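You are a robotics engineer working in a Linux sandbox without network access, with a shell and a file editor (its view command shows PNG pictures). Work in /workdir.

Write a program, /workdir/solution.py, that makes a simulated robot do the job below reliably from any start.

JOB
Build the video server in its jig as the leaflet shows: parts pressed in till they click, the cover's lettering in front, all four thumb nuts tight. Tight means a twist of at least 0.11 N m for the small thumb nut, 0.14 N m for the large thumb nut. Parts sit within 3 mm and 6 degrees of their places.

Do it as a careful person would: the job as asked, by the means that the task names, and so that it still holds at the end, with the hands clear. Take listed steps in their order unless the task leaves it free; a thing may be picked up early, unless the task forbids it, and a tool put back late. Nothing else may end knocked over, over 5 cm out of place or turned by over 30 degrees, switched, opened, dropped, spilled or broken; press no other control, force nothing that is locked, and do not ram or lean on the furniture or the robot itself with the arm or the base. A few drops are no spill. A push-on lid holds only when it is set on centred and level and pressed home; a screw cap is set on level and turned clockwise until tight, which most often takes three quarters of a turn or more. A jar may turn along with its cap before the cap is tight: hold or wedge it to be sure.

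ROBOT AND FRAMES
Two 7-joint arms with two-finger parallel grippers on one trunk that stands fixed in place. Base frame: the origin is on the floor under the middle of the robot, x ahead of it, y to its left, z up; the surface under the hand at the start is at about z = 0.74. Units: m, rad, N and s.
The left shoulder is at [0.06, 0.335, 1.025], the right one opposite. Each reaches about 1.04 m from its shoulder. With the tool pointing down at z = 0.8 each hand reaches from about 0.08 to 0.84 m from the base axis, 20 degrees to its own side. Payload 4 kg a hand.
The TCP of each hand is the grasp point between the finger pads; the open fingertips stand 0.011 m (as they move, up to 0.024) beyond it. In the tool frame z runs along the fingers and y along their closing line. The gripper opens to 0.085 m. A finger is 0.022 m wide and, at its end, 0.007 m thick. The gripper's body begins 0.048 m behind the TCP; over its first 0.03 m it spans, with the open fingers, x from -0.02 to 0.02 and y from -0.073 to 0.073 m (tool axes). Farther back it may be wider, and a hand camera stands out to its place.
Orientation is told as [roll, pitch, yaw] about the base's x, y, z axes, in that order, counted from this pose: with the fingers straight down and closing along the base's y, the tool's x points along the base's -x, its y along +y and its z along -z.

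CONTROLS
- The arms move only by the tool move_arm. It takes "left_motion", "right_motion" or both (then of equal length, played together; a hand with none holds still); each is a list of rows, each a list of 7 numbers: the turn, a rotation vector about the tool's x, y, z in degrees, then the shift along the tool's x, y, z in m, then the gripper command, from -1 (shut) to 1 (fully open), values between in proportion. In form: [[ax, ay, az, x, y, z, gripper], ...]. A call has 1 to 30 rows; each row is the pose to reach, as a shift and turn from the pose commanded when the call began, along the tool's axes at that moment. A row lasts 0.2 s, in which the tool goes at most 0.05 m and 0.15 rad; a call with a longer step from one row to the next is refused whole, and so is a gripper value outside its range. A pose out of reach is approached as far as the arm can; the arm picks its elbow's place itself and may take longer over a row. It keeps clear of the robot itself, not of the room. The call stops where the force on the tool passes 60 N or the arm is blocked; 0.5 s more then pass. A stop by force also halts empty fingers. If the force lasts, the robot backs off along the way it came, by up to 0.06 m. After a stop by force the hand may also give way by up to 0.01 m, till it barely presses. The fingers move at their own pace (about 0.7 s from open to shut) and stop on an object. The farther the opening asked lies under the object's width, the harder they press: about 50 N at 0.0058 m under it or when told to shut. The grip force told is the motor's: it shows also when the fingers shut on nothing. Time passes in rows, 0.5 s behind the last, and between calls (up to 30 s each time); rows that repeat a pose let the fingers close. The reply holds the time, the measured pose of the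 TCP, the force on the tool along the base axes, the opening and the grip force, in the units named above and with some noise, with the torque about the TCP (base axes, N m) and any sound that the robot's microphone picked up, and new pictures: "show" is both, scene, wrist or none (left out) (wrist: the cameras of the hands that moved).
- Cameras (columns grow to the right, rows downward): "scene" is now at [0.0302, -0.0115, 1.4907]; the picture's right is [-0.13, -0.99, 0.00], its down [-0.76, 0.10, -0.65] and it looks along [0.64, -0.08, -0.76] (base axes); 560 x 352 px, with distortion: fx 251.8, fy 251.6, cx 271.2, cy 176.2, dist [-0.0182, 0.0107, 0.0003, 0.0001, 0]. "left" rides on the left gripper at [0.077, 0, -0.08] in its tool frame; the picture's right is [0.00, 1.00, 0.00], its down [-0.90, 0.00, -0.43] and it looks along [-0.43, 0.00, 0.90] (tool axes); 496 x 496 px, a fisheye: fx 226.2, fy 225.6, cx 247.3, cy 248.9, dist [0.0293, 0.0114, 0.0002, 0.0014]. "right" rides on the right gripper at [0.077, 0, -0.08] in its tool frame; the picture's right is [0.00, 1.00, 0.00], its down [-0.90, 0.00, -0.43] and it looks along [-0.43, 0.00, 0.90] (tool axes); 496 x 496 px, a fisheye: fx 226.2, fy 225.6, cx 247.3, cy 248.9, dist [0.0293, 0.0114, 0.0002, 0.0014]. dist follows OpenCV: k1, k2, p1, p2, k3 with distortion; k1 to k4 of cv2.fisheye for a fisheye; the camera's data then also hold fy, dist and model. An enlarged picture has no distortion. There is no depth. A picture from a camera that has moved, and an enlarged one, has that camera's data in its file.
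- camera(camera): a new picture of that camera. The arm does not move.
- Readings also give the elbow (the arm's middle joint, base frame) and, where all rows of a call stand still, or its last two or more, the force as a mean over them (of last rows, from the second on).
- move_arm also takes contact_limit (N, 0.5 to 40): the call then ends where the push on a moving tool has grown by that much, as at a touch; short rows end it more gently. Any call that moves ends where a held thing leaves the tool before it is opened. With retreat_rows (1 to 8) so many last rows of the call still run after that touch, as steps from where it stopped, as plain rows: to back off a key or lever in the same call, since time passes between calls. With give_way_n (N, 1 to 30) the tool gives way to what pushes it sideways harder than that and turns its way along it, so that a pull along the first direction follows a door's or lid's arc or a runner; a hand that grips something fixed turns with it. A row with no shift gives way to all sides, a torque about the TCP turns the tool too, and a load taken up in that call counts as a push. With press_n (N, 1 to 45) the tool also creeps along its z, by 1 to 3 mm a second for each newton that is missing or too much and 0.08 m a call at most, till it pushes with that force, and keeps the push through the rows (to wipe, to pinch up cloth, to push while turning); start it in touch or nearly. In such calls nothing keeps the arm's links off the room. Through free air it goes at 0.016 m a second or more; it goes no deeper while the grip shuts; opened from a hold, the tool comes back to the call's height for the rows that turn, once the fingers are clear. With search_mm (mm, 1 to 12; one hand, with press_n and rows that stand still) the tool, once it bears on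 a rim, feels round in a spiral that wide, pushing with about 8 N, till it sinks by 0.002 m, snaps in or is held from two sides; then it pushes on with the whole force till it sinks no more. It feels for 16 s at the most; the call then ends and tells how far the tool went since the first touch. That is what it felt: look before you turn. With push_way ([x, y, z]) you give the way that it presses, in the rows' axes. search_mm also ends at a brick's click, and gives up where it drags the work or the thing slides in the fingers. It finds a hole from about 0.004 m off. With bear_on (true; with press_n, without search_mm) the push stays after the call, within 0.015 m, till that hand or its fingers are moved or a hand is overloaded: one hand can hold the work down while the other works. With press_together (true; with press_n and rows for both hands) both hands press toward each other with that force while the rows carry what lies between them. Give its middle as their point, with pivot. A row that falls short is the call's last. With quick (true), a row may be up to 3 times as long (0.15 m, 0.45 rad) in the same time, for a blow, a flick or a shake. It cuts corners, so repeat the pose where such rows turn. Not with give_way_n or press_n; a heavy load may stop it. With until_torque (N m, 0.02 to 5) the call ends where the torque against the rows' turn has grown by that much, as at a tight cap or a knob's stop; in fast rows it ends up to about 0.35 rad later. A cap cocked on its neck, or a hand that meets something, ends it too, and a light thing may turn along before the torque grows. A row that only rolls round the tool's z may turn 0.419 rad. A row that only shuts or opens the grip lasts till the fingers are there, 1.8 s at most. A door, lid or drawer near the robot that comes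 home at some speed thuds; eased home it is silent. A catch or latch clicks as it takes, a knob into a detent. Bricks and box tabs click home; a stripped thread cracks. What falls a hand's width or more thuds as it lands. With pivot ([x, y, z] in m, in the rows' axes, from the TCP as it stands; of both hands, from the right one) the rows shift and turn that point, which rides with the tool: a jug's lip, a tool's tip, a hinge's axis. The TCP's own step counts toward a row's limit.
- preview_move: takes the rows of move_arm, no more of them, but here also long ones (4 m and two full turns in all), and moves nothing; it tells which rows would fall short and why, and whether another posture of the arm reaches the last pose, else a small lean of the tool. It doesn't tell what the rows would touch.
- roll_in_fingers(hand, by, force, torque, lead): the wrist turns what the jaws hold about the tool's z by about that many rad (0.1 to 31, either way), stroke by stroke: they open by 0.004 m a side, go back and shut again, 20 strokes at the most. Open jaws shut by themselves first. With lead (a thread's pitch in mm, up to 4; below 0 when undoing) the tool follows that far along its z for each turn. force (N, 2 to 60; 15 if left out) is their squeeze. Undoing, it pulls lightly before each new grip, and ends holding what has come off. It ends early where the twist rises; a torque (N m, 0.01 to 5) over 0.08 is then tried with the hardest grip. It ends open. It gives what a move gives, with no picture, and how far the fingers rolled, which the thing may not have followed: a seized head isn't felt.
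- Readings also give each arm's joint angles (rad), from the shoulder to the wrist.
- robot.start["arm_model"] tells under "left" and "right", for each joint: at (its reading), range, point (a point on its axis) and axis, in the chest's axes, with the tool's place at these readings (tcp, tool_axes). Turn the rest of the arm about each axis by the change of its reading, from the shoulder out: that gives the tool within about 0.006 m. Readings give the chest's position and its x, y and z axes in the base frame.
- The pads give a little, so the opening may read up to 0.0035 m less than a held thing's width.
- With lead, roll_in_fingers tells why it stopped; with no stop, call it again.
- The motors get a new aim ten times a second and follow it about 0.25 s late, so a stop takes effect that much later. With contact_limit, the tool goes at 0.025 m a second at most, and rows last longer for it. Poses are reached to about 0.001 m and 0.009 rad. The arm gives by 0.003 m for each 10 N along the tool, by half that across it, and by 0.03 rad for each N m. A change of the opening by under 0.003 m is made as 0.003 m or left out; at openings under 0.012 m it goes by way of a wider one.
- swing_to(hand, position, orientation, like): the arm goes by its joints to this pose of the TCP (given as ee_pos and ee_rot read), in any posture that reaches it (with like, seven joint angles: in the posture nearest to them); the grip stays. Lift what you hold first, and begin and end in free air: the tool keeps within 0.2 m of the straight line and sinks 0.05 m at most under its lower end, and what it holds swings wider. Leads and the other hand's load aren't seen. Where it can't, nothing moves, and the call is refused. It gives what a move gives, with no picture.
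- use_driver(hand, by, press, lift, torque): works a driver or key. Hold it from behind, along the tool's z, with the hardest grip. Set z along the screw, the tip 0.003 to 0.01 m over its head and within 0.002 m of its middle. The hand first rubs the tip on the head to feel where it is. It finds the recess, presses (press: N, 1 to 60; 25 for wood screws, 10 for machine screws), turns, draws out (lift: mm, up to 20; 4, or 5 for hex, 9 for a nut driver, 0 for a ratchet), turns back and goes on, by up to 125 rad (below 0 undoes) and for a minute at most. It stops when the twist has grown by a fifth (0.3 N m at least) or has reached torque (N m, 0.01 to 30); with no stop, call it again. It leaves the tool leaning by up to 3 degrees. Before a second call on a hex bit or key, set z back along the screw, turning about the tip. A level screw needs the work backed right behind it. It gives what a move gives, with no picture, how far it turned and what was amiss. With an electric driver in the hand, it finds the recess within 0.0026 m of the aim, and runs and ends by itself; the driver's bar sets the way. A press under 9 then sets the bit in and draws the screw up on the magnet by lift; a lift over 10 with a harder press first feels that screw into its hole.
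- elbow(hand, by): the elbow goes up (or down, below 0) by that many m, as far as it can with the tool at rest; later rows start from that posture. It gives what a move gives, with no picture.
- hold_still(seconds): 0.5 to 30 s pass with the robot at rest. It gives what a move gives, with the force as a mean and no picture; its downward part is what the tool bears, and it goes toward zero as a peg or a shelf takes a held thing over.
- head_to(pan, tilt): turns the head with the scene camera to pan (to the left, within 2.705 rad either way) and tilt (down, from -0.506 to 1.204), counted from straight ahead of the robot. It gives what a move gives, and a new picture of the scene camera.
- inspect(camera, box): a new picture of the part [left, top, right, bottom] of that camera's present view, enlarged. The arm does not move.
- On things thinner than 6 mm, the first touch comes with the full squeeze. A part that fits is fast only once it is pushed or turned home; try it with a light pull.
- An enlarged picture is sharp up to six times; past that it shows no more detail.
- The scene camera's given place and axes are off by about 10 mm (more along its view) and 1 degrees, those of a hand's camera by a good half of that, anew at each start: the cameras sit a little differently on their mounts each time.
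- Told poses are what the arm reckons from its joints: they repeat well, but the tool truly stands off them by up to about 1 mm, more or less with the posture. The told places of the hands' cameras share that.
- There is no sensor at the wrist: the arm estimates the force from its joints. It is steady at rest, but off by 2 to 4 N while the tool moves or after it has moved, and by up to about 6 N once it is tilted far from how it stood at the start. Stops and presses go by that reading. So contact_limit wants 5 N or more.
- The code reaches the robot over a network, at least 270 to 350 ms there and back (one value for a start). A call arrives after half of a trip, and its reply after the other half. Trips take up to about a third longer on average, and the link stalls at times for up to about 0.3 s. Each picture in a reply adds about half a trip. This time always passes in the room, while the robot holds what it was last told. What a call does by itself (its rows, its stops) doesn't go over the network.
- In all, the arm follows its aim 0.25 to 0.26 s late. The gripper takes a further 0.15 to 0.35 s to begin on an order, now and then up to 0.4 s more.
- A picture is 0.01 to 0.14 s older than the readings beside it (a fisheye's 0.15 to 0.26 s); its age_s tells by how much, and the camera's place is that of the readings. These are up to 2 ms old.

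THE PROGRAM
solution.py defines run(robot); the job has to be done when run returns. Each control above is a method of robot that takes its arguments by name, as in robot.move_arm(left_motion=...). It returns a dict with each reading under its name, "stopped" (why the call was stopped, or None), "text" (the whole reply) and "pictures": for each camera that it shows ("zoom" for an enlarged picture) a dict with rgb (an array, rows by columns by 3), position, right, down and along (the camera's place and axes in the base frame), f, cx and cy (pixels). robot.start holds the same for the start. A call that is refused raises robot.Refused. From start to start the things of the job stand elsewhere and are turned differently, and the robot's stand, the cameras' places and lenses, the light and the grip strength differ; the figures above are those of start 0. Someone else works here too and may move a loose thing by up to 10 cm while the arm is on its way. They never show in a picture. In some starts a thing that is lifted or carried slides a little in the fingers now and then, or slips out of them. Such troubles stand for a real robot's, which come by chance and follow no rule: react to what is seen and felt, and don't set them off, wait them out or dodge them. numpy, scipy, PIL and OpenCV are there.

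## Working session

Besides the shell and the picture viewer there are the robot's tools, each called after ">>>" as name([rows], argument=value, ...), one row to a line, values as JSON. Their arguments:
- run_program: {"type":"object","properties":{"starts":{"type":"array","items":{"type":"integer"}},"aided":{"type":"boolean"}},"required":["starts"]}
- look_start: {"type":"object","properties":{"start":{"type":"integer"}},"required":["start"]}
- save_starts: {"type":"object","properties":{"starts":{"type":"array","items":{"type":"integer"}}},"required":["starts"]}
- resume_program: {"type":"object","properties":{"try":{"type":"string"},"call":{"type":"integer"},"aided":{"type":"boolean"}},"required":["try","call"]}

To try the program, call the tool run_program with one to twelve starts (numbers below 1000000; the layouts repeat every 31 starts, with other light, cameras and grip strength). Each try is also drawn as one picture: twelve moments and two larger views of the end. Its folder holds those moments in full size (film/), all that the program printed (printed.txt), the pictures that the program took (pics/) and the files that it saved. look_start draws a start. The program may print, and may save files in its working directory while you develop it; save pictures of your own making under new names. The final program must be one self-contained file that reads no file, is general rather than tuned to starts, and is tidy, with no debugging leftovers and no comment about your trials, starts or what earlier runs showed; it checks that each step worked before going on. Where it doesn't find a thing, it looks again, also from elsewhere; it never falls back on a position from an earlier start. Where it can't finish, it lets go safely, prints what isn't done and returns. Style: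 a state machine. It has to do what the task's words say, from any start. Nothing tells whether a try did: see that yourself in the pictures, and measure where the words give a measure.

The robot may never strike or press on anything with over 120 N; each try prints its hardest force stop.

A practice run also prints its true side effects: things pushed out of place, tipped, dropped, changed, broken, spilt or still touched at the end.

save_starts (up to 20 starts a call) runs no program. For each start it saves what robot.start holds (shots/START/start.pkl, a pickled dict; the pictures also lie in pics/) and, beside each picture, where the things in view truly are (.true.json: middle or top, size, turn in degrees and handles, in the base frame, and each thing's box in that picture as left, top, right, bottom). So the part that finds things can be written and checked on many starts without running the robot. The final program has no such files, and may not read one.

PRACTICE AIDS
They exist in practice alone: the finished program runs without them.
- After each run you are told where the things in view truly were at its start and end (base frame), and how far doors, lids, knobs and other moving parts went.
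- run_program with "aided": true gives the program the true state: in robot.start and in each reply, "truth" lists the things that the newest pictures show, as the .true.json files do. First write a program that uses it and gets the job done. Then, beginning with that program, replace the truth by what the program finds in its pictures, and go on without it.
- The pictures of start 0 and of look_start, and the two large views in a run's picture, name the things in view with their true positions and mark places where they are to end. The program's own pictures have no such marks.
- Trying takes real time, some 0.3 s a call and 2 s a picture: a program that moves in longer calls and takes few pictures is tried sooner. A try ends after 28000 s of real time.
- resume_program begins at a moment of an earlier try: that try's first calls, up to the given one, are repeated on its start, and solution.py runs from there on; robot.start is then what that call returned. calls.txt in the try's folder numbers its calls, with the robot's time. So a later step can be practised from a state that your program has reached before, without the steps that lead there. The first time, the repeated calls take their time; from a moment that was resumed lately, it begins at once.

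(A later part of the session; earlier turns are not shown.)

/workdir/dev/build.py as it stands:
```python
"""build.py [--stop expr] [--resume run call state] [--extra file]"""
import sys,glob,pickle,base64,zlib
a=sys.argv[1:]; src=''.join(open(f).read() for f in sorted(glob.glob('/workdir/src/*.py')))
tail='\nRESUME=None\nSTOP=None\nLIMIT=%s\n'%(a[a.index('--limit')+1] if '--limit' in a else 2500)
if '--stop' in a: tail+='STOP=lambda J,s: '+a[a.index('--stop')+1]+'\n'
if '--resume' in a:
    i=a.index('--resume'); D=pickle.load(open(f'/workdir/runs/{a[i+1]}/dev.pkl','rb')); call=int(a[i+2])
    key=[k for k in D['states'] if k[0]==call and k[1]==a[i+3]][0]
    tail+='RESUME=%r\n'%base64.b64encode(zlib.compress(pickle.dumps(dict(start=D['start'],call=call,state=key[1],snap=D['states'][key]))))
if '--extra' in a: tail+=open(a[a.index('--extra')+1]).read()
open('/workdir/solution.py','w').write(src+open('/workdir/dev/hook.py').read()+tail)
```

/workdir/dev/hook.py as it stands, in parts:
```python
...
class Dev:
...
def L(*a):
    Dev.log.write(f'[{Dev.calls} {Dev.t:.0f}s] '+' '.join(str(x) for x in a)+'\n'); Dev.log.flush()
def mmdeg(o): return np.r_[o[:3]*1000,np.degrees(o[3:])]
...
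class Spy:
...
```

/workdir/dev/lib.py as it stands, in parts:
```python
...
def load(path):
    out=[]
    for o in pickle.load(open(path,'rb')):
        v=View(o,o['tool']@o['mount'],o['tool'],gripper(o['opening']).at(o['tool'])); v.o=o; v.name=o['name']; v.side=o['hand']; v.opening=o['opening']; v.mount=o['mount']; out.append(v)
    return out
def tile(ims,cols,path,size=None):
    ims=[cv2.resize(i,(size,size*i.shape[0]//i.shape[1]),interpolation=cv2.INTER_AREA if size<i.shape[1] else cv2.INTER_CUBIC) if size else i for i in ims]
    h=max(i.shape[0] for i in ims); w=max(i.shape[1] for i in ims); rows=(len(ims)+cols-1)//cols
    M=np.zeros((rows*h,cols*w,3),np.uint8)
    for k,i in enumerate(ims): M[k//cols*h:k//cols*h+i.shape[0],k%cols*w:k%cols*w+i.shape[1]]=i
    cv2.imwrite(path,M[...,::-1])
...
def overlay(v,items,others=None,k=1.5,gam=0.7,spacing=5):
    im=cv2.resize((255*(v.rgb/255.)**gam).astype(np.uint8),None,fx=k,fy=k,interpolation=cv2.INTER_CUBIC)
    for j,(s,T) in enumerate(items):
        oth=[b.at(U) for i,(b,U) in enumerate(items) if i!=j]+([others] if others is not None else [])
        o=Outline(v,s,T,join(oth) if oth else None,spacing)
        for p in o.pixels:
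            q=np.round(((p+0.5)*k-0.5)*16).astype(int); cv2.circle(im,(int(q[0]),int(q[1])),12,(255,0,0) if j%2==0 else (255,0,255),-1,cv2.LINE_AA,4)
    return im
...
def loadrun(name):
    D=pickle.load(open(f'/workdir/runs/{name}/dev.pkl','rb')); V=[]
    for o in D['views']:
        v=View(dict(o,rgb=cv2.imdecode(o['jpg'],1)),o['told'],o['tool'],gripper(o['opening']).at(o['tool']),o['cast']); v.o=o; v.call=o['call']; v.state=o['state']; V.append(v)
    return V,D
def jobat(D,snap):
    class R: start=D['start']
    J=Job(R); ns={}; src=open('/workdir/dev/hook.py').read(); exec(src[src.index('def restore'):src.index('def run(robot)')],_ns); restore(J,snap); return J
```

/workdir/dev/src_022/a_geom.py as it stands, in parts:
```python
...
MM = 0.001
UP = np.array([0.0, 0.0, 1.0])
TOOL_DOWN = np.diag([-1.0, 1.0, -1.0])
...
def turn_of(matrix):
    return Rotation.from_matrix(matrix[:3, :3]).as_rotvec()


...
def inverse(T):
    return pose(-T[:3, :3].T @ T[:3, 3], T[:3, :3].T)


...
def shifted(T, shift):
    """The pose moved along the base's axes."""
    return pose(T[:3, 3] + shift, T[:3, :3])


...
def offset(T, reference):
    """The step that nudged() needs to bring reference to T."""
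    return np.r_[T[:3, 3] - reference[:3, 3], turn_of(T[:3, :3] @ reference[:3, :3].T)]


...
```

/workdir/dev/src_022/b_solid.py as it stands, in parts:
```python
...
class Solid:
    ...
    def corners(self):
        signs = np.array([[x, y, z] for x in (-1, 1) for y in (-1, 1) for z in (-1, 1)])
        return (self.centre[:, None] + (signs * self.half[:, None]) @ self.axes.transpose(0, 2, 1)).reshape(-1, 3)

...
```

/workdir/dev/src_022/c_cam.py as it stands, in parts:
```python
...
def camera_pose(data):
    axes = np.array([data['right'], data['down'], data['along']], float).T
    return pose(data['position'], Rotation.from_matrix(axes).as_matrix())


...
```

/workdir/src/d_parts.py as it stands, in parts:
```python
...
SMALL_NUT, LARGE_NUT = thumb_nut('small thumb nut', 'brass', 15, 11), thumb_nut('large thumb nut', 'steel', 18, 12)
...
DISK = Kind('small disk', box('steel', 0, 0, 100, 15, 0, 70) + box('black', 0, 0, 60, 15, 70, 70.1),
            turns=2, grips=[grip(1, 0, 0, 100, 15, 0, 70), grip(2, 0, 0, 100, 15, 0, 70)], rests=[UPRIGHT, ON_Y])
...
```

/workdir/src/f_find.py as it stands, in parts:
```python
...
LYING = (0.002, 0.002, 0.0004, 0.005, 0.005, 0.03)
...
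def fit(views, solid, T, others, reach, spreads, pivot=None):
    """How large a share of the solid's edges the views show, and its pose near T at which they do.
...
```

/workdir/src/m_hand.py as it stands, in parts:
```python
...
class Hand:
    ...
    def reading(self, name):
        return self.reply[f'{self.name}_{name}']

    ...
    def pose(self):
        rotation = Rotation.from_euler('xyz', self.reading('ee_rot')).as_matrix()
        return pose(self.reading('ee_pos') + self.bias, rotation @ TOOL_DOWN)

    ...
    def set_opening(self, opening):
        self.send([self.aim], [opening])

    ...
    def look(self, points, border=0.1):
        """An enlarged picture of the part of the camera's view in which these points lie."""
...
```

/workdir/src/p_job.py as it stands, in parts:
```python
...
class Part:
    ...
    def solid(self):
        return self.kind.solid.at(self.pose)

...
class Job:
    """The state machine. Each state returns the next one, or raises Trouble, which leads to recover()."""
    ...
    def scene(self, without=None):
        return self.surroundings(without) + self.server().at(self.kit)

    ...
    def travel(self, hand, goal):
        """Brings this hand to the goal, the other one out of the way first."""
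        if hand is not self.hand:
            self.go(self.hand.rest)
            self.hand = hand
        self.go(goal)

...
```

```bash
cd /workdir && grep '# down\|# searched\|# server\|# in hand\|# check' runs/023_start0/log.txt | cut -c1-150
```

```text
[63 182s] # in hand main board 0.76 [-1.27 -0.28 -0.46  0.13 -0.11  0.13] err [ 1.26 -0.4   0.11] tilt 0/0
[63 182s] # server 0.68 [-0.12  0.23  0.02  0.03  0.07 -0.09]
[66 189s] # down main board [-0.49  0.07 -0.56 -0.15  0.05  0.21] F [-1.1  2.1  0.2] w 0.0161
[69 191s] # check main board 0.75 [ 0.75  0.24 -0.79 -0.22  0.06  0.2 ] err [ 1.16 -0.99  0.37] tilt 0/0
[81 219s] # in hand small thumb nut 0.81 [ 0.08 -0.08 -0.02 -0.    0.01 -0.  ] err [ 1.03 -0.84  0.56] tilt 0/0
[81 219s] # server 0.76 [ 0.58  0.51 -0.05  0.03  0.03  0.08]
[85 225s] # down small thumb nut [-0.17  0.39 -1.01 -0.22  0.05  0.07] F [-0.4  1.3  1.5] w 0.0161
[88 228s] # check small thumb nut 0.76 [-0.37 -0.29 -1.06 -0.27 -0.14 -0.01] err [ 1.53 -1.05  0.27] tilt 0/0
[108 359s] # check small thumb nut 0.82 [ 0.13  0.06  0.09 -0.02  0.01  0.  ] err [ 0.68 -1.    1.42] tilt 0/0
[120 386s] # in hand small thumb nut 0.78 [-0.3  -0.17 -0.07  0.    0.16 -0.  ] err [ 1.89 -0.3   0.87] tilt 0/0
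[120 386s] # server 0.51 [ 0.98 -0.34 -0.4   0.04 -0.08  0.31]
[122 390s] # down small thumb nut [ 0.16 -0.04  5.16  0.13  0.15 -0.19] F [-1.9  2.1  2.3] w 0.0148
[123 394s] # searched small thumb nut [-2.44 -0.54 -0.44  0.85 -0.2  -0.18] F [-1.36  1.77  9.13] w 0.0148
[127 399s] # check small thumb nut 0.86 [-0.69  0.42  0.55 -0.1   0.24  0.  ] err [1.87 0.16 1.57] tilt 0/0
[159 543s] # check small thumb nut 0.85 [0.37 0.03 0.17 0.19 0.08 0.  ] err [ 1.24 -0.83  1.19] tilt 0/0
[172 578s] # in hand power block 0.81 [ 0.28 -0.16  0.16  0.26 -0.72 -0.26] err [ 1.47 -0.02  1.14] tilt 1/1
[172 578s] # server 0.64 [-0.25  0.74  0.19 -0.02 -0.01 -0.13]
[176 585s] # down power block [0.08 0.28 1.12 0.13 0.05 0.19] F [-1.9  1.2  1.6] w 0.032
[183 595s] # check power block 0.82 [ 0.01 -0.43 -0.99 -1.32  0.04  0.06] err [ 1.44 -0.49 -0.21] tilt 1/0
[195 630s] # in hand network card 0.78 [ 0.26  0.05  0.11 -0.08 -0.26 -0.03] err [ 0.69 -0.09  0.11] tilt 0/0
[197 634s] # down network card [-0.38 -0.08 -1.12 -0.02  0.1   0.07] F [ 3.2 -0.2  4.5] w 0.0439
[210 660s] # in hand network card 0.61 [ 0.51 -0.25  0.03  0.16  0.45  0.17] err [ 1.16 -0.72  0.53] tilt 0/0
[210 660s] # server 0.73 [-0.28 -0.43 -0.2   0.04  0.03 -0.09]
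[214 666s] # down network card [ 0.08 -0.06  5.98 -0.11 -0.3  -0.05] F [-2.2  1.7  2. ] w 0.0099
[215 684s] # searched network card [-0.92  0.64  4.48 -0.46 -0.18 -0.45] F [-0.41 -0.66  8.01] w 0.0099
[223 696s] # check network card 0.7 [-0.6  -0.09 -0.53 -1.81  0.3  -0.62] err [ 1.84 -1.31 -0.13] tilt 2/1
[234 727s] # in hand memory module 0.74 [-0.33  0.07  0.16 -0.18 -0.79  0.04] err [ 1.1  -0.78  0.68] tilt 1/1
[236 731s] # down memory module [ 0.55  0.11 -0.46  0.11  0.33 -0.13] F [-1.5  1.   0.4] w 0.0681
[250 761s] # in hand memory module 0.65 [-0.43 -0.01 -0.03  0.05 -0.23 -0.01] err [ 1.8  -0.83 -0.11] tilt 0/0
[250 761s] # server 0.72 [-0.56 -0.07 -0.   -0.02  0.03 -0.08]
[252 766s] # down memory module [-0.56 -0.27  6.12  0.24  0.08  0.26] F [-2.1  0.9  2. ] w 0.0029
[253 783s] # searched memory module [-2.26 -0.97  4.52 -0.23 -2.04 -0.67] F [0.84 2.34 7.42] w 0.0031
[261 795s] # check memory module 0.74 [ 0.29  0.49  0.23  0.48 -2.42 -0.28] err [ 1.45 -0.51  0.65] tilt 3/3
[272 820s] # in hand heat sink 0.86 [-0.6  -0.28 -0.21  0.12 -0.1  -0.21] err [ 0.01 -0.05 -0.67] tilt 0/0
[272 820s] # server 0.63 [-0.8   0.35  0.08 -0.01 -0.02 -0.09]
[274 824s] # down heat sink [ 0.59  0.5   1.48  0.1  -0.22 -0.01] F [-1.7  0.9 -0.2] w 0.04
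[282 837s] # check heat sink 0.88 [0.03 0.13 0.73 0.05 0.   0.23] err [ 0.08 -0.42  0.68] tilt 0/0
[286 846s] # down heat sink [ 0.42  0.62  0.05 -0.11  0.4   0.01] F [-1.8  1.   1.5] w 0.0
[291 853s] # check heat sink 0.94 [ 1.33  0.29 -0.13  0.16  0.13  0.04] err [ 1.43 -0.16  0.82] tilt 0/0
[302 878s] # in hand cooling fan 0.78 [-1.17 -0.09 -0.23  0.03  0.    0.09] err [ 1.34 -1.35  0.41] tilt 0/1
[302 878s] # server 0.63 [ 1.6  -0.43  0.11 -0.06 -0.   -0.03]
[306 884s] # down cooling fan [0.19 0.18 3.7  0.08 0.25 0.17] F [-0.8  1.3  1.4] w 0.04
[307 893s] # searched cooling fan [-2.61 -1.72  0.6   0.26 -1.29  0.34] F [-0.11  2.03  7.78] w 0.04
[315 905s] # check cooling fan 0.79 [-0.96 -0.51  0.03  0.05 -0.03  0.13] err [ 1.69 -0.47  0.58] tilt 0/0
[326 934s] # in hand disk cage 0.73 [-1.17 -0.41 -0.6  -0.15 -0.23  0.33] err [ 2.86 -0.65 -0.09] tilt 0/0
[326 934s] # server 0.58 [-0.47 -0.47 -0.02 -0.    0.04 -0.06]
[329 940s] # down disk cage [0.33 0.73 1.13 0.07 0.19 0.15] F [-1.2  0.1  1.3] w 0.0515
[337 953s] # check disk cage 0.73 [-0.65  0.93  0.63 -0.05  0.43  0.34] err [ 2.34 -0.48  0.18] tilt 0/0
[340 960s] # down disk cage [-0.14  0.38  0.5  -0.11 -0.11  0.1 ] F [0.6 2.7 1.6] w 0.0
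[346 969s] # check disk cage 0.62 [ 0.53 -0.1  -0.07 -0.95 -0.44 -0.28] err [ 1.76 -0.32  0.48] tilt 1/0
[357 992s] # in hand small disk 0.88 [-1.66 -0.12 -0.58 -0.01  0.03  0.22] err [ 1.05 -1.46  1.44] tilt 0/1
[357 992s] # server 0.64 [-0.55 -0.01  0.04 -0.05 -0.    0.03]
[359 996s] # down small disk [-0.78  0.04 24.68  0.06 -0.42 -0.24] F [-0.1  2.5 -0.3] w 0.0148
[360 1000s] # searched small disk [-3.98 -0.76  0.78  1.5  -1.62  0.08] F [-0.78  3.03  4.47] w 0.0148
[368 1012s] # check small disk 0.8 [ 0.    0.42  0.59 -0.17 -0.33  0.23] err [ 1.1  -0.89  1.38] tilt 0/0
[380 1039s] # in hand small disk 0.75 [-1.57 -0.21 -0.37  0.01 -0.21 -0.02] err [1.44 0.14 0.1 ] tilt 0/0
[380 1039s] # server 0.59 [ 0.28  0.08 -0.06 -0.04 -0.02 -0.12]
[382 1045s] # down small disk [-0.21  0.45  1.53 -0.13 -0.    0.21] F [-1.7  2.8 -0.5] w 0.0148
[388 1054s] # check small disk 0.77 [-0.92  0.83  0.61  0.21  0.35  0.06] err [ 0.86 -0.6   1.37] tilt 0/0
[400 1084s] # in hand server cover 0.68 [-0.68  0.24 -0.08 -0.14 -0.09  0.05] err [ 0.61 -0.24 -0.67] tilt 0/0
[400 1084s] # server 0.0 [-0.  0.  0.  0.  0.  0.]
[403 1096s] # down server cover [-0.92  0.19 -1.12 -0.33 -0.1  -0.02] F [-2.1  0.9 -1.8] w 0.0135
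[406 1099s] # check server cover 0.69 [-0.31 -0.23 -1.13 -0.09 -0.23  0.15] err [ 1.27 -0.43 -0.61] tilt 0/0
[419 1130s] # in hand large thumb nut 0.7 [-1.42 -0.18 -0.42 -0.04  0.    0.  ] err [ 1.33 -1.41  0.22] tilt 0/1
[419 1130s] # server 0.67 [-0.66 -0.08 -1.14  0.35  0.07  0.21]
[422 1135s] # down large thumb nut [-0.07 -0.21  2.01  0.12  0.04  0.11] F [-1.7  3.   0.5] w 0.0185
[423 1153s] # searched large thumb nut [-1.07  0.29 -1.89 -1.09 -0.72 -0.29] F [0.82 1.87 8.06] w 0.0185
[427 1158s] # check large thumb nut 0.8 [-0.28  0.51  0.46 -0.45 -0.58 -0.  ] err [ 1.09 -0.4   0.81] tilt 1/0
[447 1282s] # check large thumb nut 0.72 [-0.44  0.08  1.63  0.11 -0.38 -0.  ] err [ 0.67 -0.34  1.99] tilt 0/0
[458 1306s] # in hand large thumb nut 0.83 [-1.46 -0.16 -0.41 -0.07 -0.34  0.  ] err [ 0.86 -0.23 -0.05] tilt 1/1
[458 1306s] # server 0.72 [ 0.15  0.79  0.51 -0.03 -0.13 -0.04]
[461 1312s] # down large thumb nut [-0.3   0.93  0.21 -0.1  -0.24 -0.08] F [-1.5  2.   0.9] w 0.0195
[464 1315s] # check large thumb nut 0.85 [-0.12 -0.58  0.58  0.29 -0.06  0.  ] err [ 0.81 -0.68  0.44] tilt 1/0
[486 1486s] # check large thumb nut 0.81 [-0.2  -0.49  1.68  0.26  0.53 -0.  ] err [ 0.69 -1.15  1.55] tilt 1/0
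```

```bash
cd /workdir && grep '# plan\|# pregrasp\|# in hand\|off ' runs/023_start0/log.txt | cut -c1-170 | head -70
```

```text
[20 55s]     off left 11 [-2.01 -1.66 -0.47  0.1   0.39 -0.24] F [1.7 1.5 1.7] w 0.0853 0.0
[55 156s] # plan main board right tool [42.    6.38 30.57] z [ 0. -0. -1.] y [1. 0. 0.] w 16.0  [ 0. 35. 10.] tilts [0, 0]
[57 167s] # pregrasp main board 0.8 [-0.1   0.79  0.13  0.08 -0.06  0.05] err [ 1.28 -0.09  0.48] tilt 0/0
[63 182s] # in hand main board 0.76 [-1.27 -0.28 -0.46  0.13 -0.11  0.13] err [ 1.26 -0.4   0.11] tilt 0/0
[74 204s] # plan small thumb nut left tool [-0.    0.   28.08] z [ 0.  0. -1.] y [0. 1. 0.] w 15.0  [32.  -6.  16.6] tilts [0, 0]
[76 209s] # pregrasp small thumb nut 0.76 [ 0.84 -0.22  0.04 -0.    0.03  0.  ] err [ 1.98 -0.28  1.1 ] tilt 0/0
[81 219s] # in hand small thumb nut 0.81 [ 0.08 -0.08 -0.02 -0.    0.01 -0.  ] err [ 1.03 -0.84  0.56] tilt 0/0
[112 368s] # plan small thumb nut right tool [-0.   -0.   30.08] z [ 0.  0. -1.] y [ 1. -0.  0.] w 15.0  [-32.    70.01  16.6 ] tilts [0, 0]
[115 377s] # pregrasp small thumb nut 0.86 [ 0.01  0.1   0.01  0.05 -0.   -0.  ] err [ 1.45 -0.27  1.61] tilt 0/0
[120 386s] # in hand small thumb nut 0.78 [-0.3  -0.17 -0.07  0.    0.16 -0.  ] err [ 1.89 -0.3   0.87] tilt 0/0
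[164 554s] # plan power block left tool [ 0.    9.78 44.52] z [ 0.   -0.26 -0.97] y [1. 0. 0.] w 32.0  [ 8.  76.  11.6] tilts [51, 15]
[166 564s] # pregrasp power block 0.84 [ 0.72 -0.4  -0.08 -0.36 -0.04 -0.1 ] err [ 1.49 -0.67  0.78] tilt 66/66
[172 578s] # in hand power block 0.81 [ 0.28 -0.16  0.16  0.26 -0.72 -0.26] err [ 1.47 -0.02  1.14] tilt 1/1
[182 595s]     off left 2 [-0.6   0.3  -6.2   0.11  0.83 -0.01] F [-1.7  1.   0.5] w 0.0369 0.1
[187 604s] # plan network card left tool [ 0.   21.75 29.27] z [ 0.   -0.92 -0.38] y [-1. -0.  0.] w 44.0 aside [-30.   300.    -0.13] tilts [35, 68]
[190 616s] # pregrasp network card 0.83 [-0.21 -0.3   0.01  0.1  -0.05  0.08] err [ 1.24 -0.27  0.8 ] tilt 102/102
[195 630s] # in hand network card 0.78 [ 0.26  0.05  0.11 -0.08 -0.26 -0.03] err [ 0.69 -0.09  0.11] tilt 0/0
[203 646s] # plan network card left tool [-0.    0.   41.01] z [ 0.  0. -1.] y [0. 1. 0.] w 10.0  [-8.  -8.  11.6] tilts [0, 0]
[205 650s] # pregrasp network card 0.74 [ 0.76 -0.55  0.02 -0.09  0.08 -0.22] err [ 2.5  -0.14  0.51] tilt 0/0
[210 660s] # in hand network card 0.61 [ 0.51 -0.25  0.03  0.16  0.45  0.17] err [ 1.16 -0.72  0.53] tilt 0/0
[222 696s]     off left 2 [-2.8   3.3  -7.9   0.58  0.8   0.01] F [-1.9 -0.8 -0.6] w 0.0156 0.3
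[227 705s] # plan memory module left tool [-0.    0.   33.27] z [ 0.  0. -1.] y [ 0. -1.  0.] w 68.0 aside [-30.   200.    -0.16] tilts [1, 0]
[229 714s] # pregrasp memory module 0.77 [ 0.31 -0.19 -0.06  0.06 -0.15 -0.15] err [ 1.51 -0.36  0.9 ] tilt 1/0
[234 727s] # in hand memory module 0.74 [-0.33  0.07  0.16 -0.18 -0.79  0.04] err [ 1.1  -0.78  0.68] tilt 1/1
[242 742s] # plan memory module right tool [ 0.    0.   37.91] z [ 0. -0. -1.] y [1. 0. 0.] w 3.0  [-42.   21.   11.6] tilts [0, 0]
[245 751s] # pregrasp memory module 0.84 [ 0.15 -0.22 -0.03 -0.01 -0.05 -0.13] err [1.28 0.   0.53] tilt 0/0
[250 761s] # in hand memory module 0.65 [-0.43 -0.01 -0.03  0.05 -0.23 -0.01] err [ 1.8  -0.83 -0.11] tilt 0/0
[260 795s]     off right 2 [-3.3   1.9  -2.5   0.12  0.34 -0.4 ] F [-0.8  1.4  0.4] w 0.0081 0.0
[265 803s] # plan heat sink right tool [25.71  0.   36.02] z [-0.5   0.   -0.87] y [0. 1. 0.] w 40.0  [-4.  35.  13.5] tilts [30, 30]
[267 810s] # pregrasp heat sink 0.88 [-0.55  0.72  0.03 -0.    0.01  0.09] err [ 0.81 -0.1  -0.08] tilt 0/0
[272 820s] # in hand heat sink 0.86 [-0.6  -0.28 -0.21  0.12 -0.1  -0.21] err [ 0.01 -0.05 -0.67] tilt 0/0
[281 837s]     off right 2 [-2.2  -1.2  -7.4   0.    0.52 -0.  ] F [-0.6  2.1 -2.3] w 0.0447 0.1
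[290 853s]     off right 3 [-1.5  -0.6  -3.6   0.    0.23 -0.06] F [-0.3  1.  -3.1] w 0.0 38.6
[295 861s] # plan cooling fan right tool [-0.    0.   27.18] z [ 0.  0. -1.] y [ 0. -1.  0.] w 40.0  [-4.  35.  33.5] tilts [0, 0]
[297 867s] # pregrasp cooling fan 0.85 [-0.14 -1.14  0.08  0.02 -0.05 -0.02] err [ 1.14 -1.17 -0.08] tilt 0/0
[302 878s] # in hand cooling fan 0.78 [-1.17 -0.09 -0.23  0.03  0.    0.09] err [ 1.34 -1.35  0.41] tilt 0/1
[314 905s]     off right 2 [-2.   -0.8  -4.6  -0.4   0.51  0.  ] F [-1.4  3.8 -1.7] w 0.0447 0.0
[319 915s] # plan disk cage right tool [33.67  0.   37.94] z [ 0.13  0.   -0.99] y [ 0. -1.  0.] w 52.0  [  0.  -63.    3.6] tilts [8, 7]
[321 920s] # pregrasp disk cage 0.76 [-0.89 -0.52  0.32 -0.17  0.16  0.04] err [ 0.42 -1.05 -0.12] tilt 0/0
[326 934s] # in hand disk cage 0.73 [-1.17 -0.41 -0.6  -0.15 -0.23  0.33] err [ 2.86 -0.65 -0.09] tilt 0/0
[336 953s]     off right 2 [-0.9  -0.9  -4.6   0.11  0.52 -0.19] F [-0.9  0.7  0.2] w 0.0577 0.0
[345 969s]     off right 3 [-0.6  -0.5  -3.8  -0.    0.17 -0.  ] F [-1.   1.6 -1.1] w 0.0 40.4
[350 976s] # plan small disk right tool [-24.38   0.    80.06] z [ 0.  0. -1.] y [ 0. -1.  0.] w 15.0  [  0.  -78.    7.7] tilts [0, 0]
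[352 982s] # pregrasp small disk 0.77 [ 0.54  0.09  0.27 -0.01 -0.12 -0.13] err [ 1.55 -0.37  0.72] tilt 0/0
[357 992s] # in hand small disk 0.88 [-1.66 -0.12 -0.58 -0.01  0.03  0.22] err [ 1.05 -1.46  1.44] tilt 0/1
[367 1012s]     off right 2 [-0.4  -1.9  -2.7   0.06  0.92  0.  ] F [-1.2  0.3 -1.4] w 0.0203 0.1
[372 1019s] # plan small disk right tool [-0.    0.   89.56] z [ 0.  0. -1.] y [0. 1. 0.] w 15.0  [  0.  -48.    7.7] tilts [0, 0]
[374 1025s] # pregrasp small disk 0.8 [ 0.11  0.15  0.31 -0.02 -0.07 -0.04] err [ 1.21 -0.47  0.52] tilt 0/0
[380 1039s] # in hand small disk 0.75 [-1.57 -0.21 -0.37  0.01 -0.21 -0.02] err [1.44 0.14 0.1 ] tilt 0/0
[387 1054s]     off right 2 [-0.3  -0.6  -3.2   0.06  0.46  0.  ] F [-2.1  3.1 -1.5] w 0.0203 0.0
[393 1065s] # plan server cover left tool [  0.     1.34 118.17] z [ 0.   -0.13 -0.99] y [1. 0. 0.] w 14.0  [ 0.  -0.   3.3] tilts [8, 8]
[395 1074s] # pregrasp server cover 0.76 [-0.37 -0.05 -0.07  0.05 -0.19  0.09] err [ 1.36  0.2  -0.76] tilt 0/0
[400 1084s] # in hand server cover 0.68 [-0.68  0.24 -0.08 -0.14 -0.09  0.05] err [ 0.61 -0.24 -0.67] tilt 0/0
[407 1104s]     off left 16 [ 1.67 -1.25  1.38 -0.    0.23 -0.07] F [-1.5 -0.3  0.6] w 0.0192 0.0
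[409 1111s]     off right 11 [-1.22  1.45 -1.44 -0.24  0.25  0.02] F [-0.8  2.1  1.3] w 0.0203 0.1
[412 1114s] # plan large thumb nut right tool [-0.   -0.   28.98] z [ 0.  0. -1.] y [ 0.5  -0.87  0.  ] w 18.0  [  0. 100.  94.] tilts [0, 0]
[414 1119s] # pregrasp large thumb nut 0.76 [-0.32 -0.21  0.16 -0.08  0.08 -0.  ] err [ 1.68 -0.89 -0.14] tilt 0/0
[419 1130s] # in hand large thumb nut 0.7 [-1.42 -0.18 -0.42 -0.04  0.    0.  ] err [ 1.33 -1.41  0.22] tilt 0/1
[426 1158s]     off right 2 [-6.4   6.2  -3.7   0.6   0.68  0.28] F [-2.   0.7 -2.1] w 0.0237 0.1
[451 1290s] # plan large thumb nut right tool [-0.   -0.   26.98] z [ 0.  0. -1.] y [-1.  0.  0.] w 18.0  [ -0.   -99.97  94.  ] tilts [0, 0]
[453 1297s] # pregrasp large thumb nut 0.74 [-1.2   1.52  0.19  0.07  0.02  0.  ] err [1.26 0.26 0.26] tilt 0/0
[458 1306s] # in hand large thumb nut 0.83 [-1.46 -0.16 -0.41 -0.07 -0.34  0.  ] err [ 0.86 -0.23 -0.05] tilt 1/1
```

```bash
cd /workdir && cat > dev/t.py <<'E'
exec(open('/workdir/dev/lib.py').read())
V,D=loadrun('023_start0')
for h in (0,1):
    s=V[-1].o['snap']['hands'][h]; print(np.r_[offset(s['mount'],s['told_mount'])[:3]*1000,np.degrees(offset(s['mount'],s['told_mount'])[3:])], s['bias']*1000)
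ims=[]
for i,v in enumerate(V):
    if v.state in('grip','align') and v.o['hand']=='right':
        J=jobat(D,v.o['snap']); p=J.part; m=J.move
        if v.state=='grip':
            share,T=fit([v],p.kind.solid,p.pose,J.scene(p),3*MM,LYING); 
            sf,Tf=fit([v],p.kind.solid,T,J.scene(p),3*MM,(0.005,0.005,0.005,0.005,0.005,0.03))
            at=T@m.tool; pre=v
            print(v.call,p.kind.name,'rise',(v.tool-at)[:3,3]*1000@at[:3,:3],'free-z',(Tf-T)[:3,3]*1000@at[:3,:3],round(share,2),round(sf,2))
        else:
            print('   in_hand corr',(m.in_hand-inverse(m.tool))[:3,3]*1000, 'opening',v.o['opening'])
            if p.kind in (LARGE_NUT,DISK) and len(ims)<4:
                ims+=[overlay(pre,[(p.kind.solid,T)],None,1.0),overlay(v,[(p.kind.solid,v.tool@m.in_hand)],v.hand,1.0)]
tile(ims,2,'/workdir/v/a.png',500)
E
python dev/t.py
```

```text
[-1.4773 -3.6593 -6.6347  0.3801  0.1886  0.26  ] [0. 0. 0.]
[ 6.6659 -4.104   2.2479 -0.1545  0.0003  0.2607] [1.0258 0.1753 0.7801]
57 main board rise [  2.1097  -0.1582 -19.3945] free-z [ 0.2034  0.1143 -0.3554] 0.8 0.8
   in_hand corr [0.0896 0.     1.0017] opening 0.0161
115 small thumb nut rise [  1.1222   0.4055 -15.3875] free-z [ 0.3358 -0.0186 -0.5391] 0.86 0.86
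   in_hand corr [ 0.8133  0.     -0.0955] opening 0.0148
245 memory module rise [  0.1115   1.0567 -27.691 ] free-z [-0.1906  0.0221  0.3128] 0.84 0.84
   in_hand corr [0.1892 0.     0.8675] opening 0.0029
267 heat sink rise [ 12.6769   1.5417 -19.528 ] free-z [ 0.3585 -0.0176 -0.6515] 0.88 0.88
   in_hand corr [0.0819 0.     0.3932] opening 0.04
297 cooling fan rise [  1.5596   0.2209 -13.2276] free-z [ 0.247 -0.007 -0.388] 0.85 0.86
   in_hand corr [0.6926 0.     0.0234] opening 0.04
321 disk cage rise [  4.1848   1.3581 -20.8039] free-z [ 0.6832 -0.0112 -0.8628] 0.76 0.77
   in_hand corr [0.6888 0.     0.4872] opening 0.0515
352 small disk rise [  0.7625   0.4245 -24.1936] free-z [ 0.5222 -0.0146 -0.9724] 0.77 0.77
   in_hand corr [-0.7553  0.      1.7848] opening 0.0148
374 small disk rise [  0.9182   1.0498 -15.3993] free-z [ 0.7797 -0.0222 -1.1797] 0.8 0.81
   in_hand corr [-0.4762  0.      0.2719] opening 0.0148
414 large thumb nut rise [  1.1337   1.5368 -17.3621] free-z [ 3.2315 -0.1352 -5.404 ] 0.76 0.76
   in_hand corr [-0.0638  0.     -0.0361] opening 0.0185
453 large thumb nut rise [  3.2312  -0.9876 -19.1386] free-z [ 2.8266 -0.1725 -4.7158] 0.74 0.74
   in_hand corr [-0.1636  0.      1.0546] opening 0.02
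```

View /workdir/v/a.png

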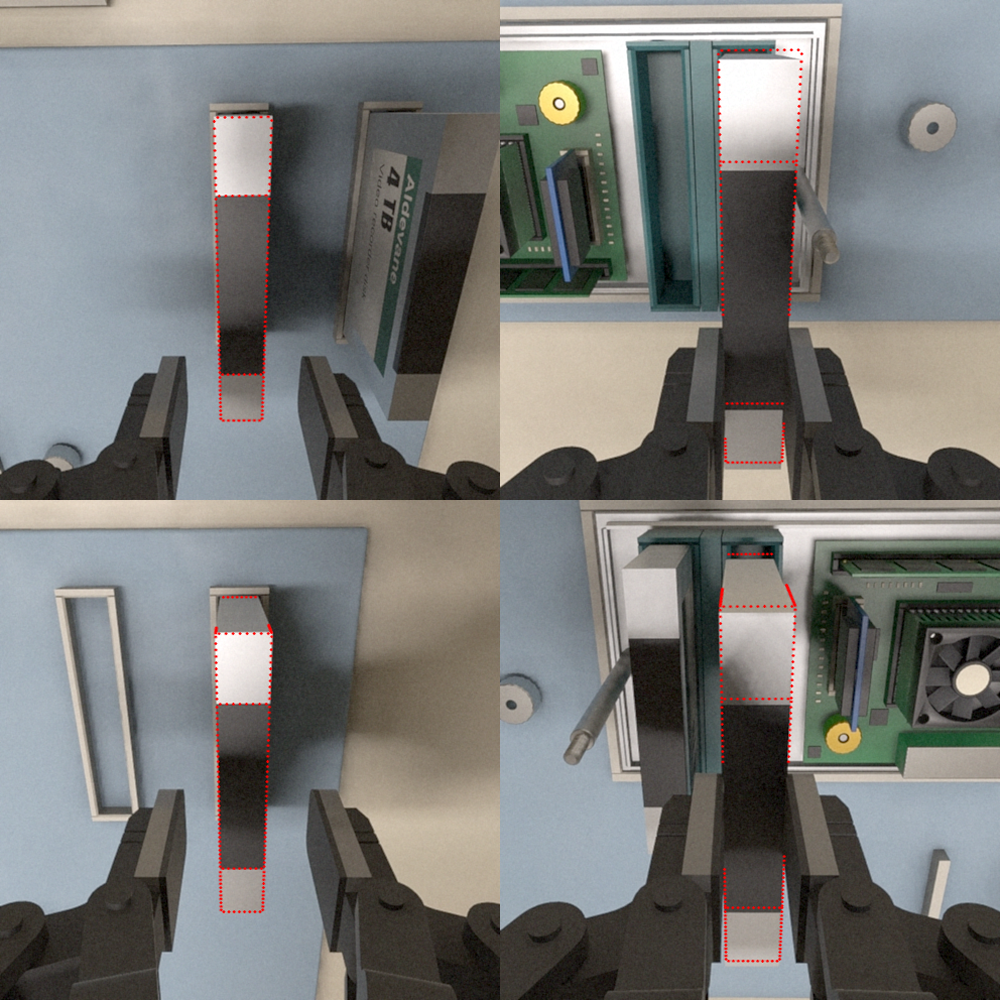

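```bash
cd /workdir && cat > dev/x.py <<'E'
def _probe(J,tag):
    p=J.part; h=J.hand; before=h.pose
    v=h.look(p.solid().corners(),0.2)
    share,T=fit([v],p.kind.solid,p.pose,J.scene(p),3*MM,LYING)
    L('probe',tag,'moved since reply',mmdeg(offset(v.tool,before)),'tool',v.tool[:3,3]*1000,'part',T[:3,3]*1000,round(share,2),'F',h.force)
    return T
def grip(self):
    part, move, hand = self.part, self.move, self.move.hand
    at = part.pose @ move.tool
    hand.asked=0.03
    self.travel(hand, shifted(at, 0.02 * UP))
    for k in range(3): T=_probe(self,'hover')
    at=T@move.tool
    hand.move(shifted(at,0.06*UP))
    for k in range(2): _probe(self,'high')
    hand.move(shifted(at,0.02*UP),step=0.004)
    for k in range(2): _probe(self,'hover slow')
    hand.move(shifted(at,0.0*UP),step=0.004,contact_limit=8)
    for k in range(2): _probe(self,'at')
    hand.set_opening(0.0)
    for k in range(2): _probe(self,'shut')
    hand.move(shifted(at,0.012*UP),step=0.004)
    part.pose=shifted(part.pose,0.012*UP)
    for k in range(2): _probe(self,'lifted')
    hand.move(shifted(at,0.1*UP))
    part.pose=shifted(part.pose,0.088*UP)
    for k in range(2): _probe(self,'lifted high')
    return None
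Job.grip=grip
E
python dev/build.py --resume 023_start0 55 grip --extra dev/x.py
```

```text
(no output)
```

>>> resume_program(try="023_start0", call=55, aided=true)

```text
start 0: the program ran to its end; ended at 185 s after 23 calls; force stops 0; side effects: nv board is still touched; picture: runs/024_start0/film.png
truly, at the start (base frame, m): main board middle [0.742, -0.051, 0.766], turned 89.0 degrees; server cover middle [0.74, 0.165, 0.804], turned -90.0 degrees; small thumb nut middle [0.58, 0.08, 0.753], turned -90.0 degrees; small thumb nut middle [0.593, 0.116, 0.753], turned -134.0 degrees; heat sink middle [0.715, -0.16, 0.76], turned -90.0 degrees; memory module middle [0.635, 0.11, 0.763], turned -90.0 degrees; network card middle [0.546, 0.303, 0.752], turned 108.0 degrees; power block middle [0.616, 0.316, 0.752], turned 84.0 degrees; cooling fan middle [0.63, -0.411, 0.753], turned -49.0 degrees; disk cage middle [0.751, -0.252, 0.763], turned 117.0 degrees; small disk middle [0.735, -0.33, 0.783], turned -90.0 degrees; small disk middle [0.735, -0.39, 0.783], turned -90.0 degrees; large thumb nut middle [0.6, -0.225, 0.754], turned -90.0 degrees; large thumb nut middle [0.6, -0.275, 0.754], turned -90.0 degrees; server chassis middle [0.58, -0.07, 0.797], turned -90.0 degrees; server kit board middle [0.655, -0.07, 0.749], turned -90.0 degrees
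truly, at the end (base frame, m): main board middle [0.743, -0.051, 0.866], turned 89.0 degrees; server cover middle [0.74, 0.165, 0.804], turned -90.0 degrees; small thumb nut middle [0.58, 0.08, 0.753], turned -90.0 degrees; small thumb nut middle [0.593, 0.116, 0.753], turned -134.0 degrees; heat sink middle [0.715, -0.16, 0.76], turned -90.0 degrees; memory module middle [0.635, 0.11, 0.763], turned -90.0 degrees; network card middle [0.546, 0.303, 0.752], turned 118.0 degrees; power block middle [0.616, 0.316, 0.752], turned 84.0 degrees; cooling fan middle [0.63, -0.411, 0.753], turned -49.0 degrees; disk cage middle [0.751, -0.252, 0.763], turned 117.0 degrees; small disk middle [0.735, -0.33, 0.783], turned -90.0 degrees; small disk middle [0.735, -0.39, 0.783], turned -90.0 degrees; large thumb nut middle [0.6, -0.225, 0.754], turned -90.0 degrees; large thumb nut middle [0.6, -0.275, 0.754], turned -90.0 degrees; server kit board middle [0.655, -0.07, 0.749], turned -90.0 degrees; server chassis middle [0.58, -0.07, 0.797], turned -90.0 degrees
seated 0 calls 78 pics 15 cpu 2
```

```bash
cd /workdir && cat runs/024_start0/log.txt | cut -c1-220
```

```text
[56 0s] == grip main board
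[58 164s] probe hover moved since reply [ 0.49 -1.57  0.44 -0.   -0.03  0.01] tool [700.79 -58.97 808.74] part [743.33 -51.02 758.64] 0.81 F [-1.1  0.2  1.5]
[59 164s] probe hover moved since reply [ 0.6  -1.56  0.65  0.   -0.04  0.01] tool [700.9  -58.96 808.95] part [743.34 -50.77 758.66] 0.8 F [-1.1  0.2  1.5]
[60 164s] probe hover moved since reply [ 0.6  -1.57  0.54 -0.   -0.03  0.  ] tool [700.9  -58.97 808.84] part [743.36 -50.75 758.65] 0.8 F [-1.1  0.2  1.5]
[62 167s] probe high moved since reply [ 0.44 -0.84 -0.42  0.07  0.09 -0.03] tool [701.84 -57.64 848.48] part [743.16 -50.53 758.59] 0.78 F [-0.3  0.7 -1. ]
[63 167s] probe high moved since reply [ 0.4  -0.75 -0.53  0.06  0.1  -0.02] tool [701.8  -57.55 848.37] part [743.26 -50.77 758.57] 0.79 F [-0.3  0.7 -1. ]
[65 172s] probe hover slow moved since reply [ 0.3  -1.23 -0.03 -0.05 -0.04  0.02] tool [701.6  -57.13 809.17] part [743.38 -50.72 758.62] 0.8 F [-0.4  0.3  2.9]
[66 172s] probe hover slow moved since reply [ 0.31 -1.23  0.08 -0.04 -0.04  0.02] tool [701.61 -57.13 809.28] part [743.22 -50.76 758.6 ] 0.8 F [-0.4  0.3  2.9]
[68 175s] probe at moved since reply [ 0.78 -1.05  0.06 -0.06 -0.03  0.04] tool [702.08 -57.55 788.96] part [743.64 -50.77 758.67] 0.79 F [-1.2  2.1  1.6]
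[69 175s] probe at moved since reply [ 0.7  -1.05  0.06 -0.06 -0.05  0.04] tool [702.   -57.55 788.96] part [743.56 -50.79 758.65] 0.8 F [-1.2  2.1  1.6]
[71 178s] probe shut moved since reply [ 0.62 -0.91 -0.39 -0.03  0.02  0.02] tool [701.92 -57.11 789.01] part [744.63 -51.   758.59] 0.78 F [-1.47  1.8   0.56]
[72 178s] probe shut moved since reply [ 0.59 -1.03 -0.31 -0.04  0.03  0.02] tool [701.89 -57.23 789.09] part [744.61 -51.09 758.6 ] 0.78 F [-1.47  1.8   0.56]
[74 181s] probe lifted moved since reply [ 0.24 -1.12 -0.2   0.08  0.08  0.01] tool [701.44 -57.22 800.8 ] part [744.06 -51.2  770.5 ] 0.81 F [-1.1  1.8 -3.4]
[75 181s] probe lifted moved since reply [ 0.23 -1.12 -0.3   0.08  0.08  0.01] tool [701.43 -57.22 800.7 ] part [744.01 -51.26 770.47] 0.81 F [-1.1  1.8 -3.4]
[77 184s] probe lifted high moved since reply [ 0.71 -0.68 -0.06  0.04  0.01  0.01] tool [701.11 -57.98 888.54] part [743.9  -51.53 858.6 ] 0.8 F [-2.2  2.8 -2.4]
[78 184s] probe lifted high moved since reply [ 0.61 -0.78 -0.16  0.04  0.01  0.01] tool [701.01 -58.08 888.44] part [743.78 -51.68 858.56] 0.8 F [-2.2  2.8 -2.4]
```

```bash
cd /workdir && cat start0/pics/000_right.json; echo; ls runs/024_start0/pics | head -4; cat runs/024_start0/pics/$(ls runs/024_start0/pics | grep json | tail -1); cat > dev/t.py <<'E'
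exec(open('/workdir/dev/lib.py').read())
np.set_printoptions(precision=5)
for r in ('023_start0','023_start8','022_start19'):
    D=pickle.load(open(f'/workdir/runs/{r}/dev.pkl','rb'))
    class R: start=D['start']
    for n in ('right','left'):
        h=Hand(R,n); print(r,n,h.told_mount[:3,3]*1000,np.degrees(turn_of(h.told_mount)),h.reading('ee_pos'),h.reading('ee_rot'),h.lens['position'])
E
python dev/t.py; grep -n "inspect" -r dev/*.py | head -3
```

```text
{"position": [0.3524, -0.1672, 1.1591], "right": [-0.0007, 1.0, -0.0014], "down": [0.9017, 0.0012, 0.4324], "along": [0.4324, -0.001, -0.9018], "f": 226.2, "cx": 247.3, "cy": 248.9, "fy": 225.6, "dist": [0.0293, 0.0114, 0.0002, 0.0014], "model": "fisheye", "age_s": 0.18}
072_zoom.json
072_zoom.png
076_zoom.json
076_zoom.png
{"position": [0.6996, -0.1342, 0.9672], "right": [-0.9999, 0.0149, -0.0093], "down": [0.0095, 0.9031, 0.4293], "along": [0.0148, 0.4292, -0.9031], "f": 320.9, "cx": 390.1, "cy": 189.6, "age_s": 0.202}023_start0 right [ 76.24349  -0.32585 -78.65236] [-19.97231 -20.03526  88.44554] [0.4288, -0.1668, 1.0806] [-0.001, -0.002, 0.002] [ 0.3524 -0.1672  1.1591]
023_start0 left [ 76.64029   0.0536  -79.95344] [-19.92978 -19.98773  88.4964 ] [0.4404, 0.132, 1.0607] [0.0, -0.002, 0.002] [0.3636 0.1319 1.1405]
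023_start8 right [ 76.18459   0.27901 -79.00513] [-20.13827 -19.78593  88.38532] [0.4215, -0.1836, 1.0921] [0.001, -0.004, 0.0] [ 0.345  -0.1834  1.1708]
023_start8 left [ 76.50045  -0.147   -80.     ] [-20.13587 -19.87808  88.37321] [0.4918, 0.2313, 1.043] [0.0, 0.0, 0.002] [0.4153 0.231  1.123 ]
022_start19 right [ 78.70104   0.4426  -78.2    ] [-19.9247  -19.89913  88.28711] [0.5106, -0.1871, 0.9921] [0.0, 0.0, -0.002] [ 0.4319 -0.1865  1.0703]
022_start19 left [ 77.04025   0.      -79.95424] [-19.86779 -19.91925  88.31323] [0.4325, 0.1575, 1.0734] [0.0, -0.002, 0.0] [0.3553 0.1575 1.1532]
dev/base.py:63:    return arm.robot.inspect(camera=arm.name, box=[int(u-h), int(v-h), int(u+h), int(v+h)])
dev/g1.py:9:import inspect
dev/g1.py:10:def dflt(f): return {k:p.default for k,p in inspect.signature(f).parameters.items()}
```

```bash
cd /workdir && cat > dev/x.py <<'E'
_inspect=Spy.__getattr__
def _ga(self,name):
    f=_inspect(self,name)
    if name!='inspect': return f
    def call(**k):
        r=f(**k); J=Dev.job; h=[h for h in J.hands if h.name==k['camera']][0]
        if Dev.calls<8: L(list(r.keys()), r['text'][:600])
        r2=self._r.hold_still(seconds=0.5); Dev.calls+=1
        def P(r): return pose(r[h.name+'_ee_pos'],Rotation.from_euler('xyz',r[h.name+'_ee_rot']).as_matrix()@TOOL_DOWN)
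        C=camera_pose(r['pictures']['zoom']); nominal=pose([0.077,0,-0.08],h.told_mount[:3,:3]); T=C@inverse(nominal)
        Dev.ee.append((P(h.reply),P(r2),r2['left_ee_pos'],r2['right_ee_pos'],r2[h.name+'_joint angles']))
        L('cmp',h.name,'cam-reply',mmdeg(offset(T,P(h.reply))),'cam-after',mmdeg(offset(T,P(r2))),'in tool',offset(T,P(r2))[:3]@T[:3,:3]*1000)
        Dev.views_extra=Dev.ee; pickle.dump(Dev.ee,open('ee.pkl','wb'))
        return r
    return call
Dev.ee=[]
Spy.__getattr__=_ga
E
python dev/build.py --stop "s=='choose'" --extra dev/x.py
```

```text
(no output)
```

>>> run_program(starts=[0,19], aided=true)

```text
start 0: the program ran to its end; ended at 152 s after 71 calls; force stops 0; side effects: none; picture: runs/025_start0/film.png
truly, at the start (base frame, m): main board middle [0.742, -0.051, 0.766], turned 89.0 degrees; server cover middle [0.74, 0.165, 0.804], turned -90.0 degrees; small thumb nut middle [0.58, 0.08, 0.753], turned -90.0 degrees; small thumb nut middle [0.593, 0.116, 0.753], turned -134.0 degrees; heat sink middle [0.715, -0.16, 0.76], turned -90.0 degrees; memory module middle [0.635, 0.11, 0.763], turned -90.0 degrees; network card middle [0.546, 0.303, 0.752], turned 108.0 degrees; power block middle [0.616, 0.316, 0.752], turned 84.0 degrees; cooling fan middle [0.63, -0.411, 0.753], turned -49.0 degrees; disk cage middle [0.751, -0.252, 0.763], turned 117.0 degrees; small disk middle [0.735, -0.33, 0.783], turned -90.0 degrees; small disk middle [0.735, -0.39, 0.783], turned -90.0 degrees; large thumb nut middle [0.6, -0.225, 0.754], turned -90.0 degrees; large thumb nut middle [0.6, -0.275, 0.754], turned -90.0 degrees; server chassis middle [0.58, -0.07, 0.797], turned -90.0 degrees; server kit board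 middle [0.655, -0.07, 0.749], turned -90.0 degrees
truly, at the end (base frame, m): main board middle [0.742, -0.051, 0.766], turned 89.0 degrees; server cover middle [0.74, 0.165, 0.804], turned -90.0 degrees; small thumb nut middle [0.58, 0.08, 0.753], turned -90.0 degrees; small thumb nut middle [0.593, 0.116, 0.753], turned -134.0 degrees; heat sink middle [0.715, -0.16, 0.76], turned -90.0 degrees; memory module middle [0.635, 0.11, 0.763], turned -90.0 degrees; network card middle [0.546, 0.303, 0.752], turned 118.0 degrees; power block middle [0.616, 0.316, 0.752], turned 84.0 degrees; cooling fan middle [0.63, -0.411, 0.753], turned -49.0 degrees; disk cage middle [0.751, -0.252, 0.763], turned 117.0 degrees; small disk middle [0.735, -0.33, 0.783], turned -90.0 degrees; small disk middle [0.735, -0.39, 0.783], turned -90.0 degrees; large thumb nut middle [0.6, -0.225, 0.754], turned -90.0 degrees; large thumb nut middle [0.6, -0.275, 0.754], turned -90.0 degrees; server chassis middle [0.58, -0.07, 0.797], turned -90.0 degrees
seated 0 calls 71 pics 20 cpu 86

start 19: the program ran to its end; ended at 146 s after 71 calls; force stops 0; side effects: none; picture: runs/025_start19/film.png
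truly, at the start (base frame, m): main board middle [0.73, -0.04, 0.766], turned -90.0 degrees; server cover middle [0.74, 0.165, 0.804], turned -90.0 degrees; small thumb nut middle [0.58, 0.08, 0.753], turned -90.0 degrees; small thumb nut middle [0.58, 0.13, 0.753], turned -90.0 degrees; heat sink middle [0.78, -0.139, 0.76], turned -103.0 degrees; memory module middle [0.635, 0.11, 0.763], turned -90.0 degrees; network card middle [0.587, 0.285, 0.753], turned 76.0 degrees; power block middle [0.627, 0.25, 0.761], turned -90.0 degrees; cooling fan middle [0.568, -0.351, 0.753], turned -31.0 degrees; disk cage middle [0.73, -0.25, 0.763], turned -90.0 degrees; small disk middle [0.735, -0.33, 0.783], turned -90.0 degrees; small disk middle [0.735, -0.39, 0.783], turned -90.0 degrees; large thumb nut middle [0.617, -0.226, 0.754], turned -152.0 degrees; large thumb nut middle [0.6, -0.275, 0.754], turned -90.0 degrees; server chassis middle [0.58, -0.07, 0.797], turned -90.0 degrees; server kit board middle [0.655, -0.07, 0.749], turned -90.0 degrees
truly, at the end (base frame, m): main board middle [0.73, -0.04, 0.766], turned -90.0 degrees; server cover middle [0.74, 0.165, 0.804], turned -90.0 degrees; small thumb nut middle [0.58, 0.08, 0.753], turned -90.0 degrees; small thumb nut middle [0.58, 0.13, 0.753], turned -90.0 degrees; heat sink middle [0.78, -0.139, 0.76], turned -103.0 degrees; memory module middle [0.635, 0.11, 0.763], turned -90.0 degrees; network card middle [0.587, 0.285, 0.753], turned 76.0 degrees; power block middle [0.627, 0.25, 0.761], turned -90.0 degrees; cooling fan middle [0.568, -0.351, 0.753], turned -31.0 degrees; disk cage middle [0.73, -0.25, 0.763], turned -90.0 degrees; small disk middle [0.735, -0.33, 0.783], turned -90.0 degrees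; small disk middle [0.735, -0.39, 0.783], turned -90.0 degrees; large thumb nut middle [0.617, -0.226, 0.754], turned -152.0 degrees; large thumb nut middle [0.6, -0.275, 0.754], turned -90.0 degrees; server chassis middle [0.58, -0.07, 0.797], turned -90.0 degrees
seated 0 calls 71 pics 20 cpu 85
```

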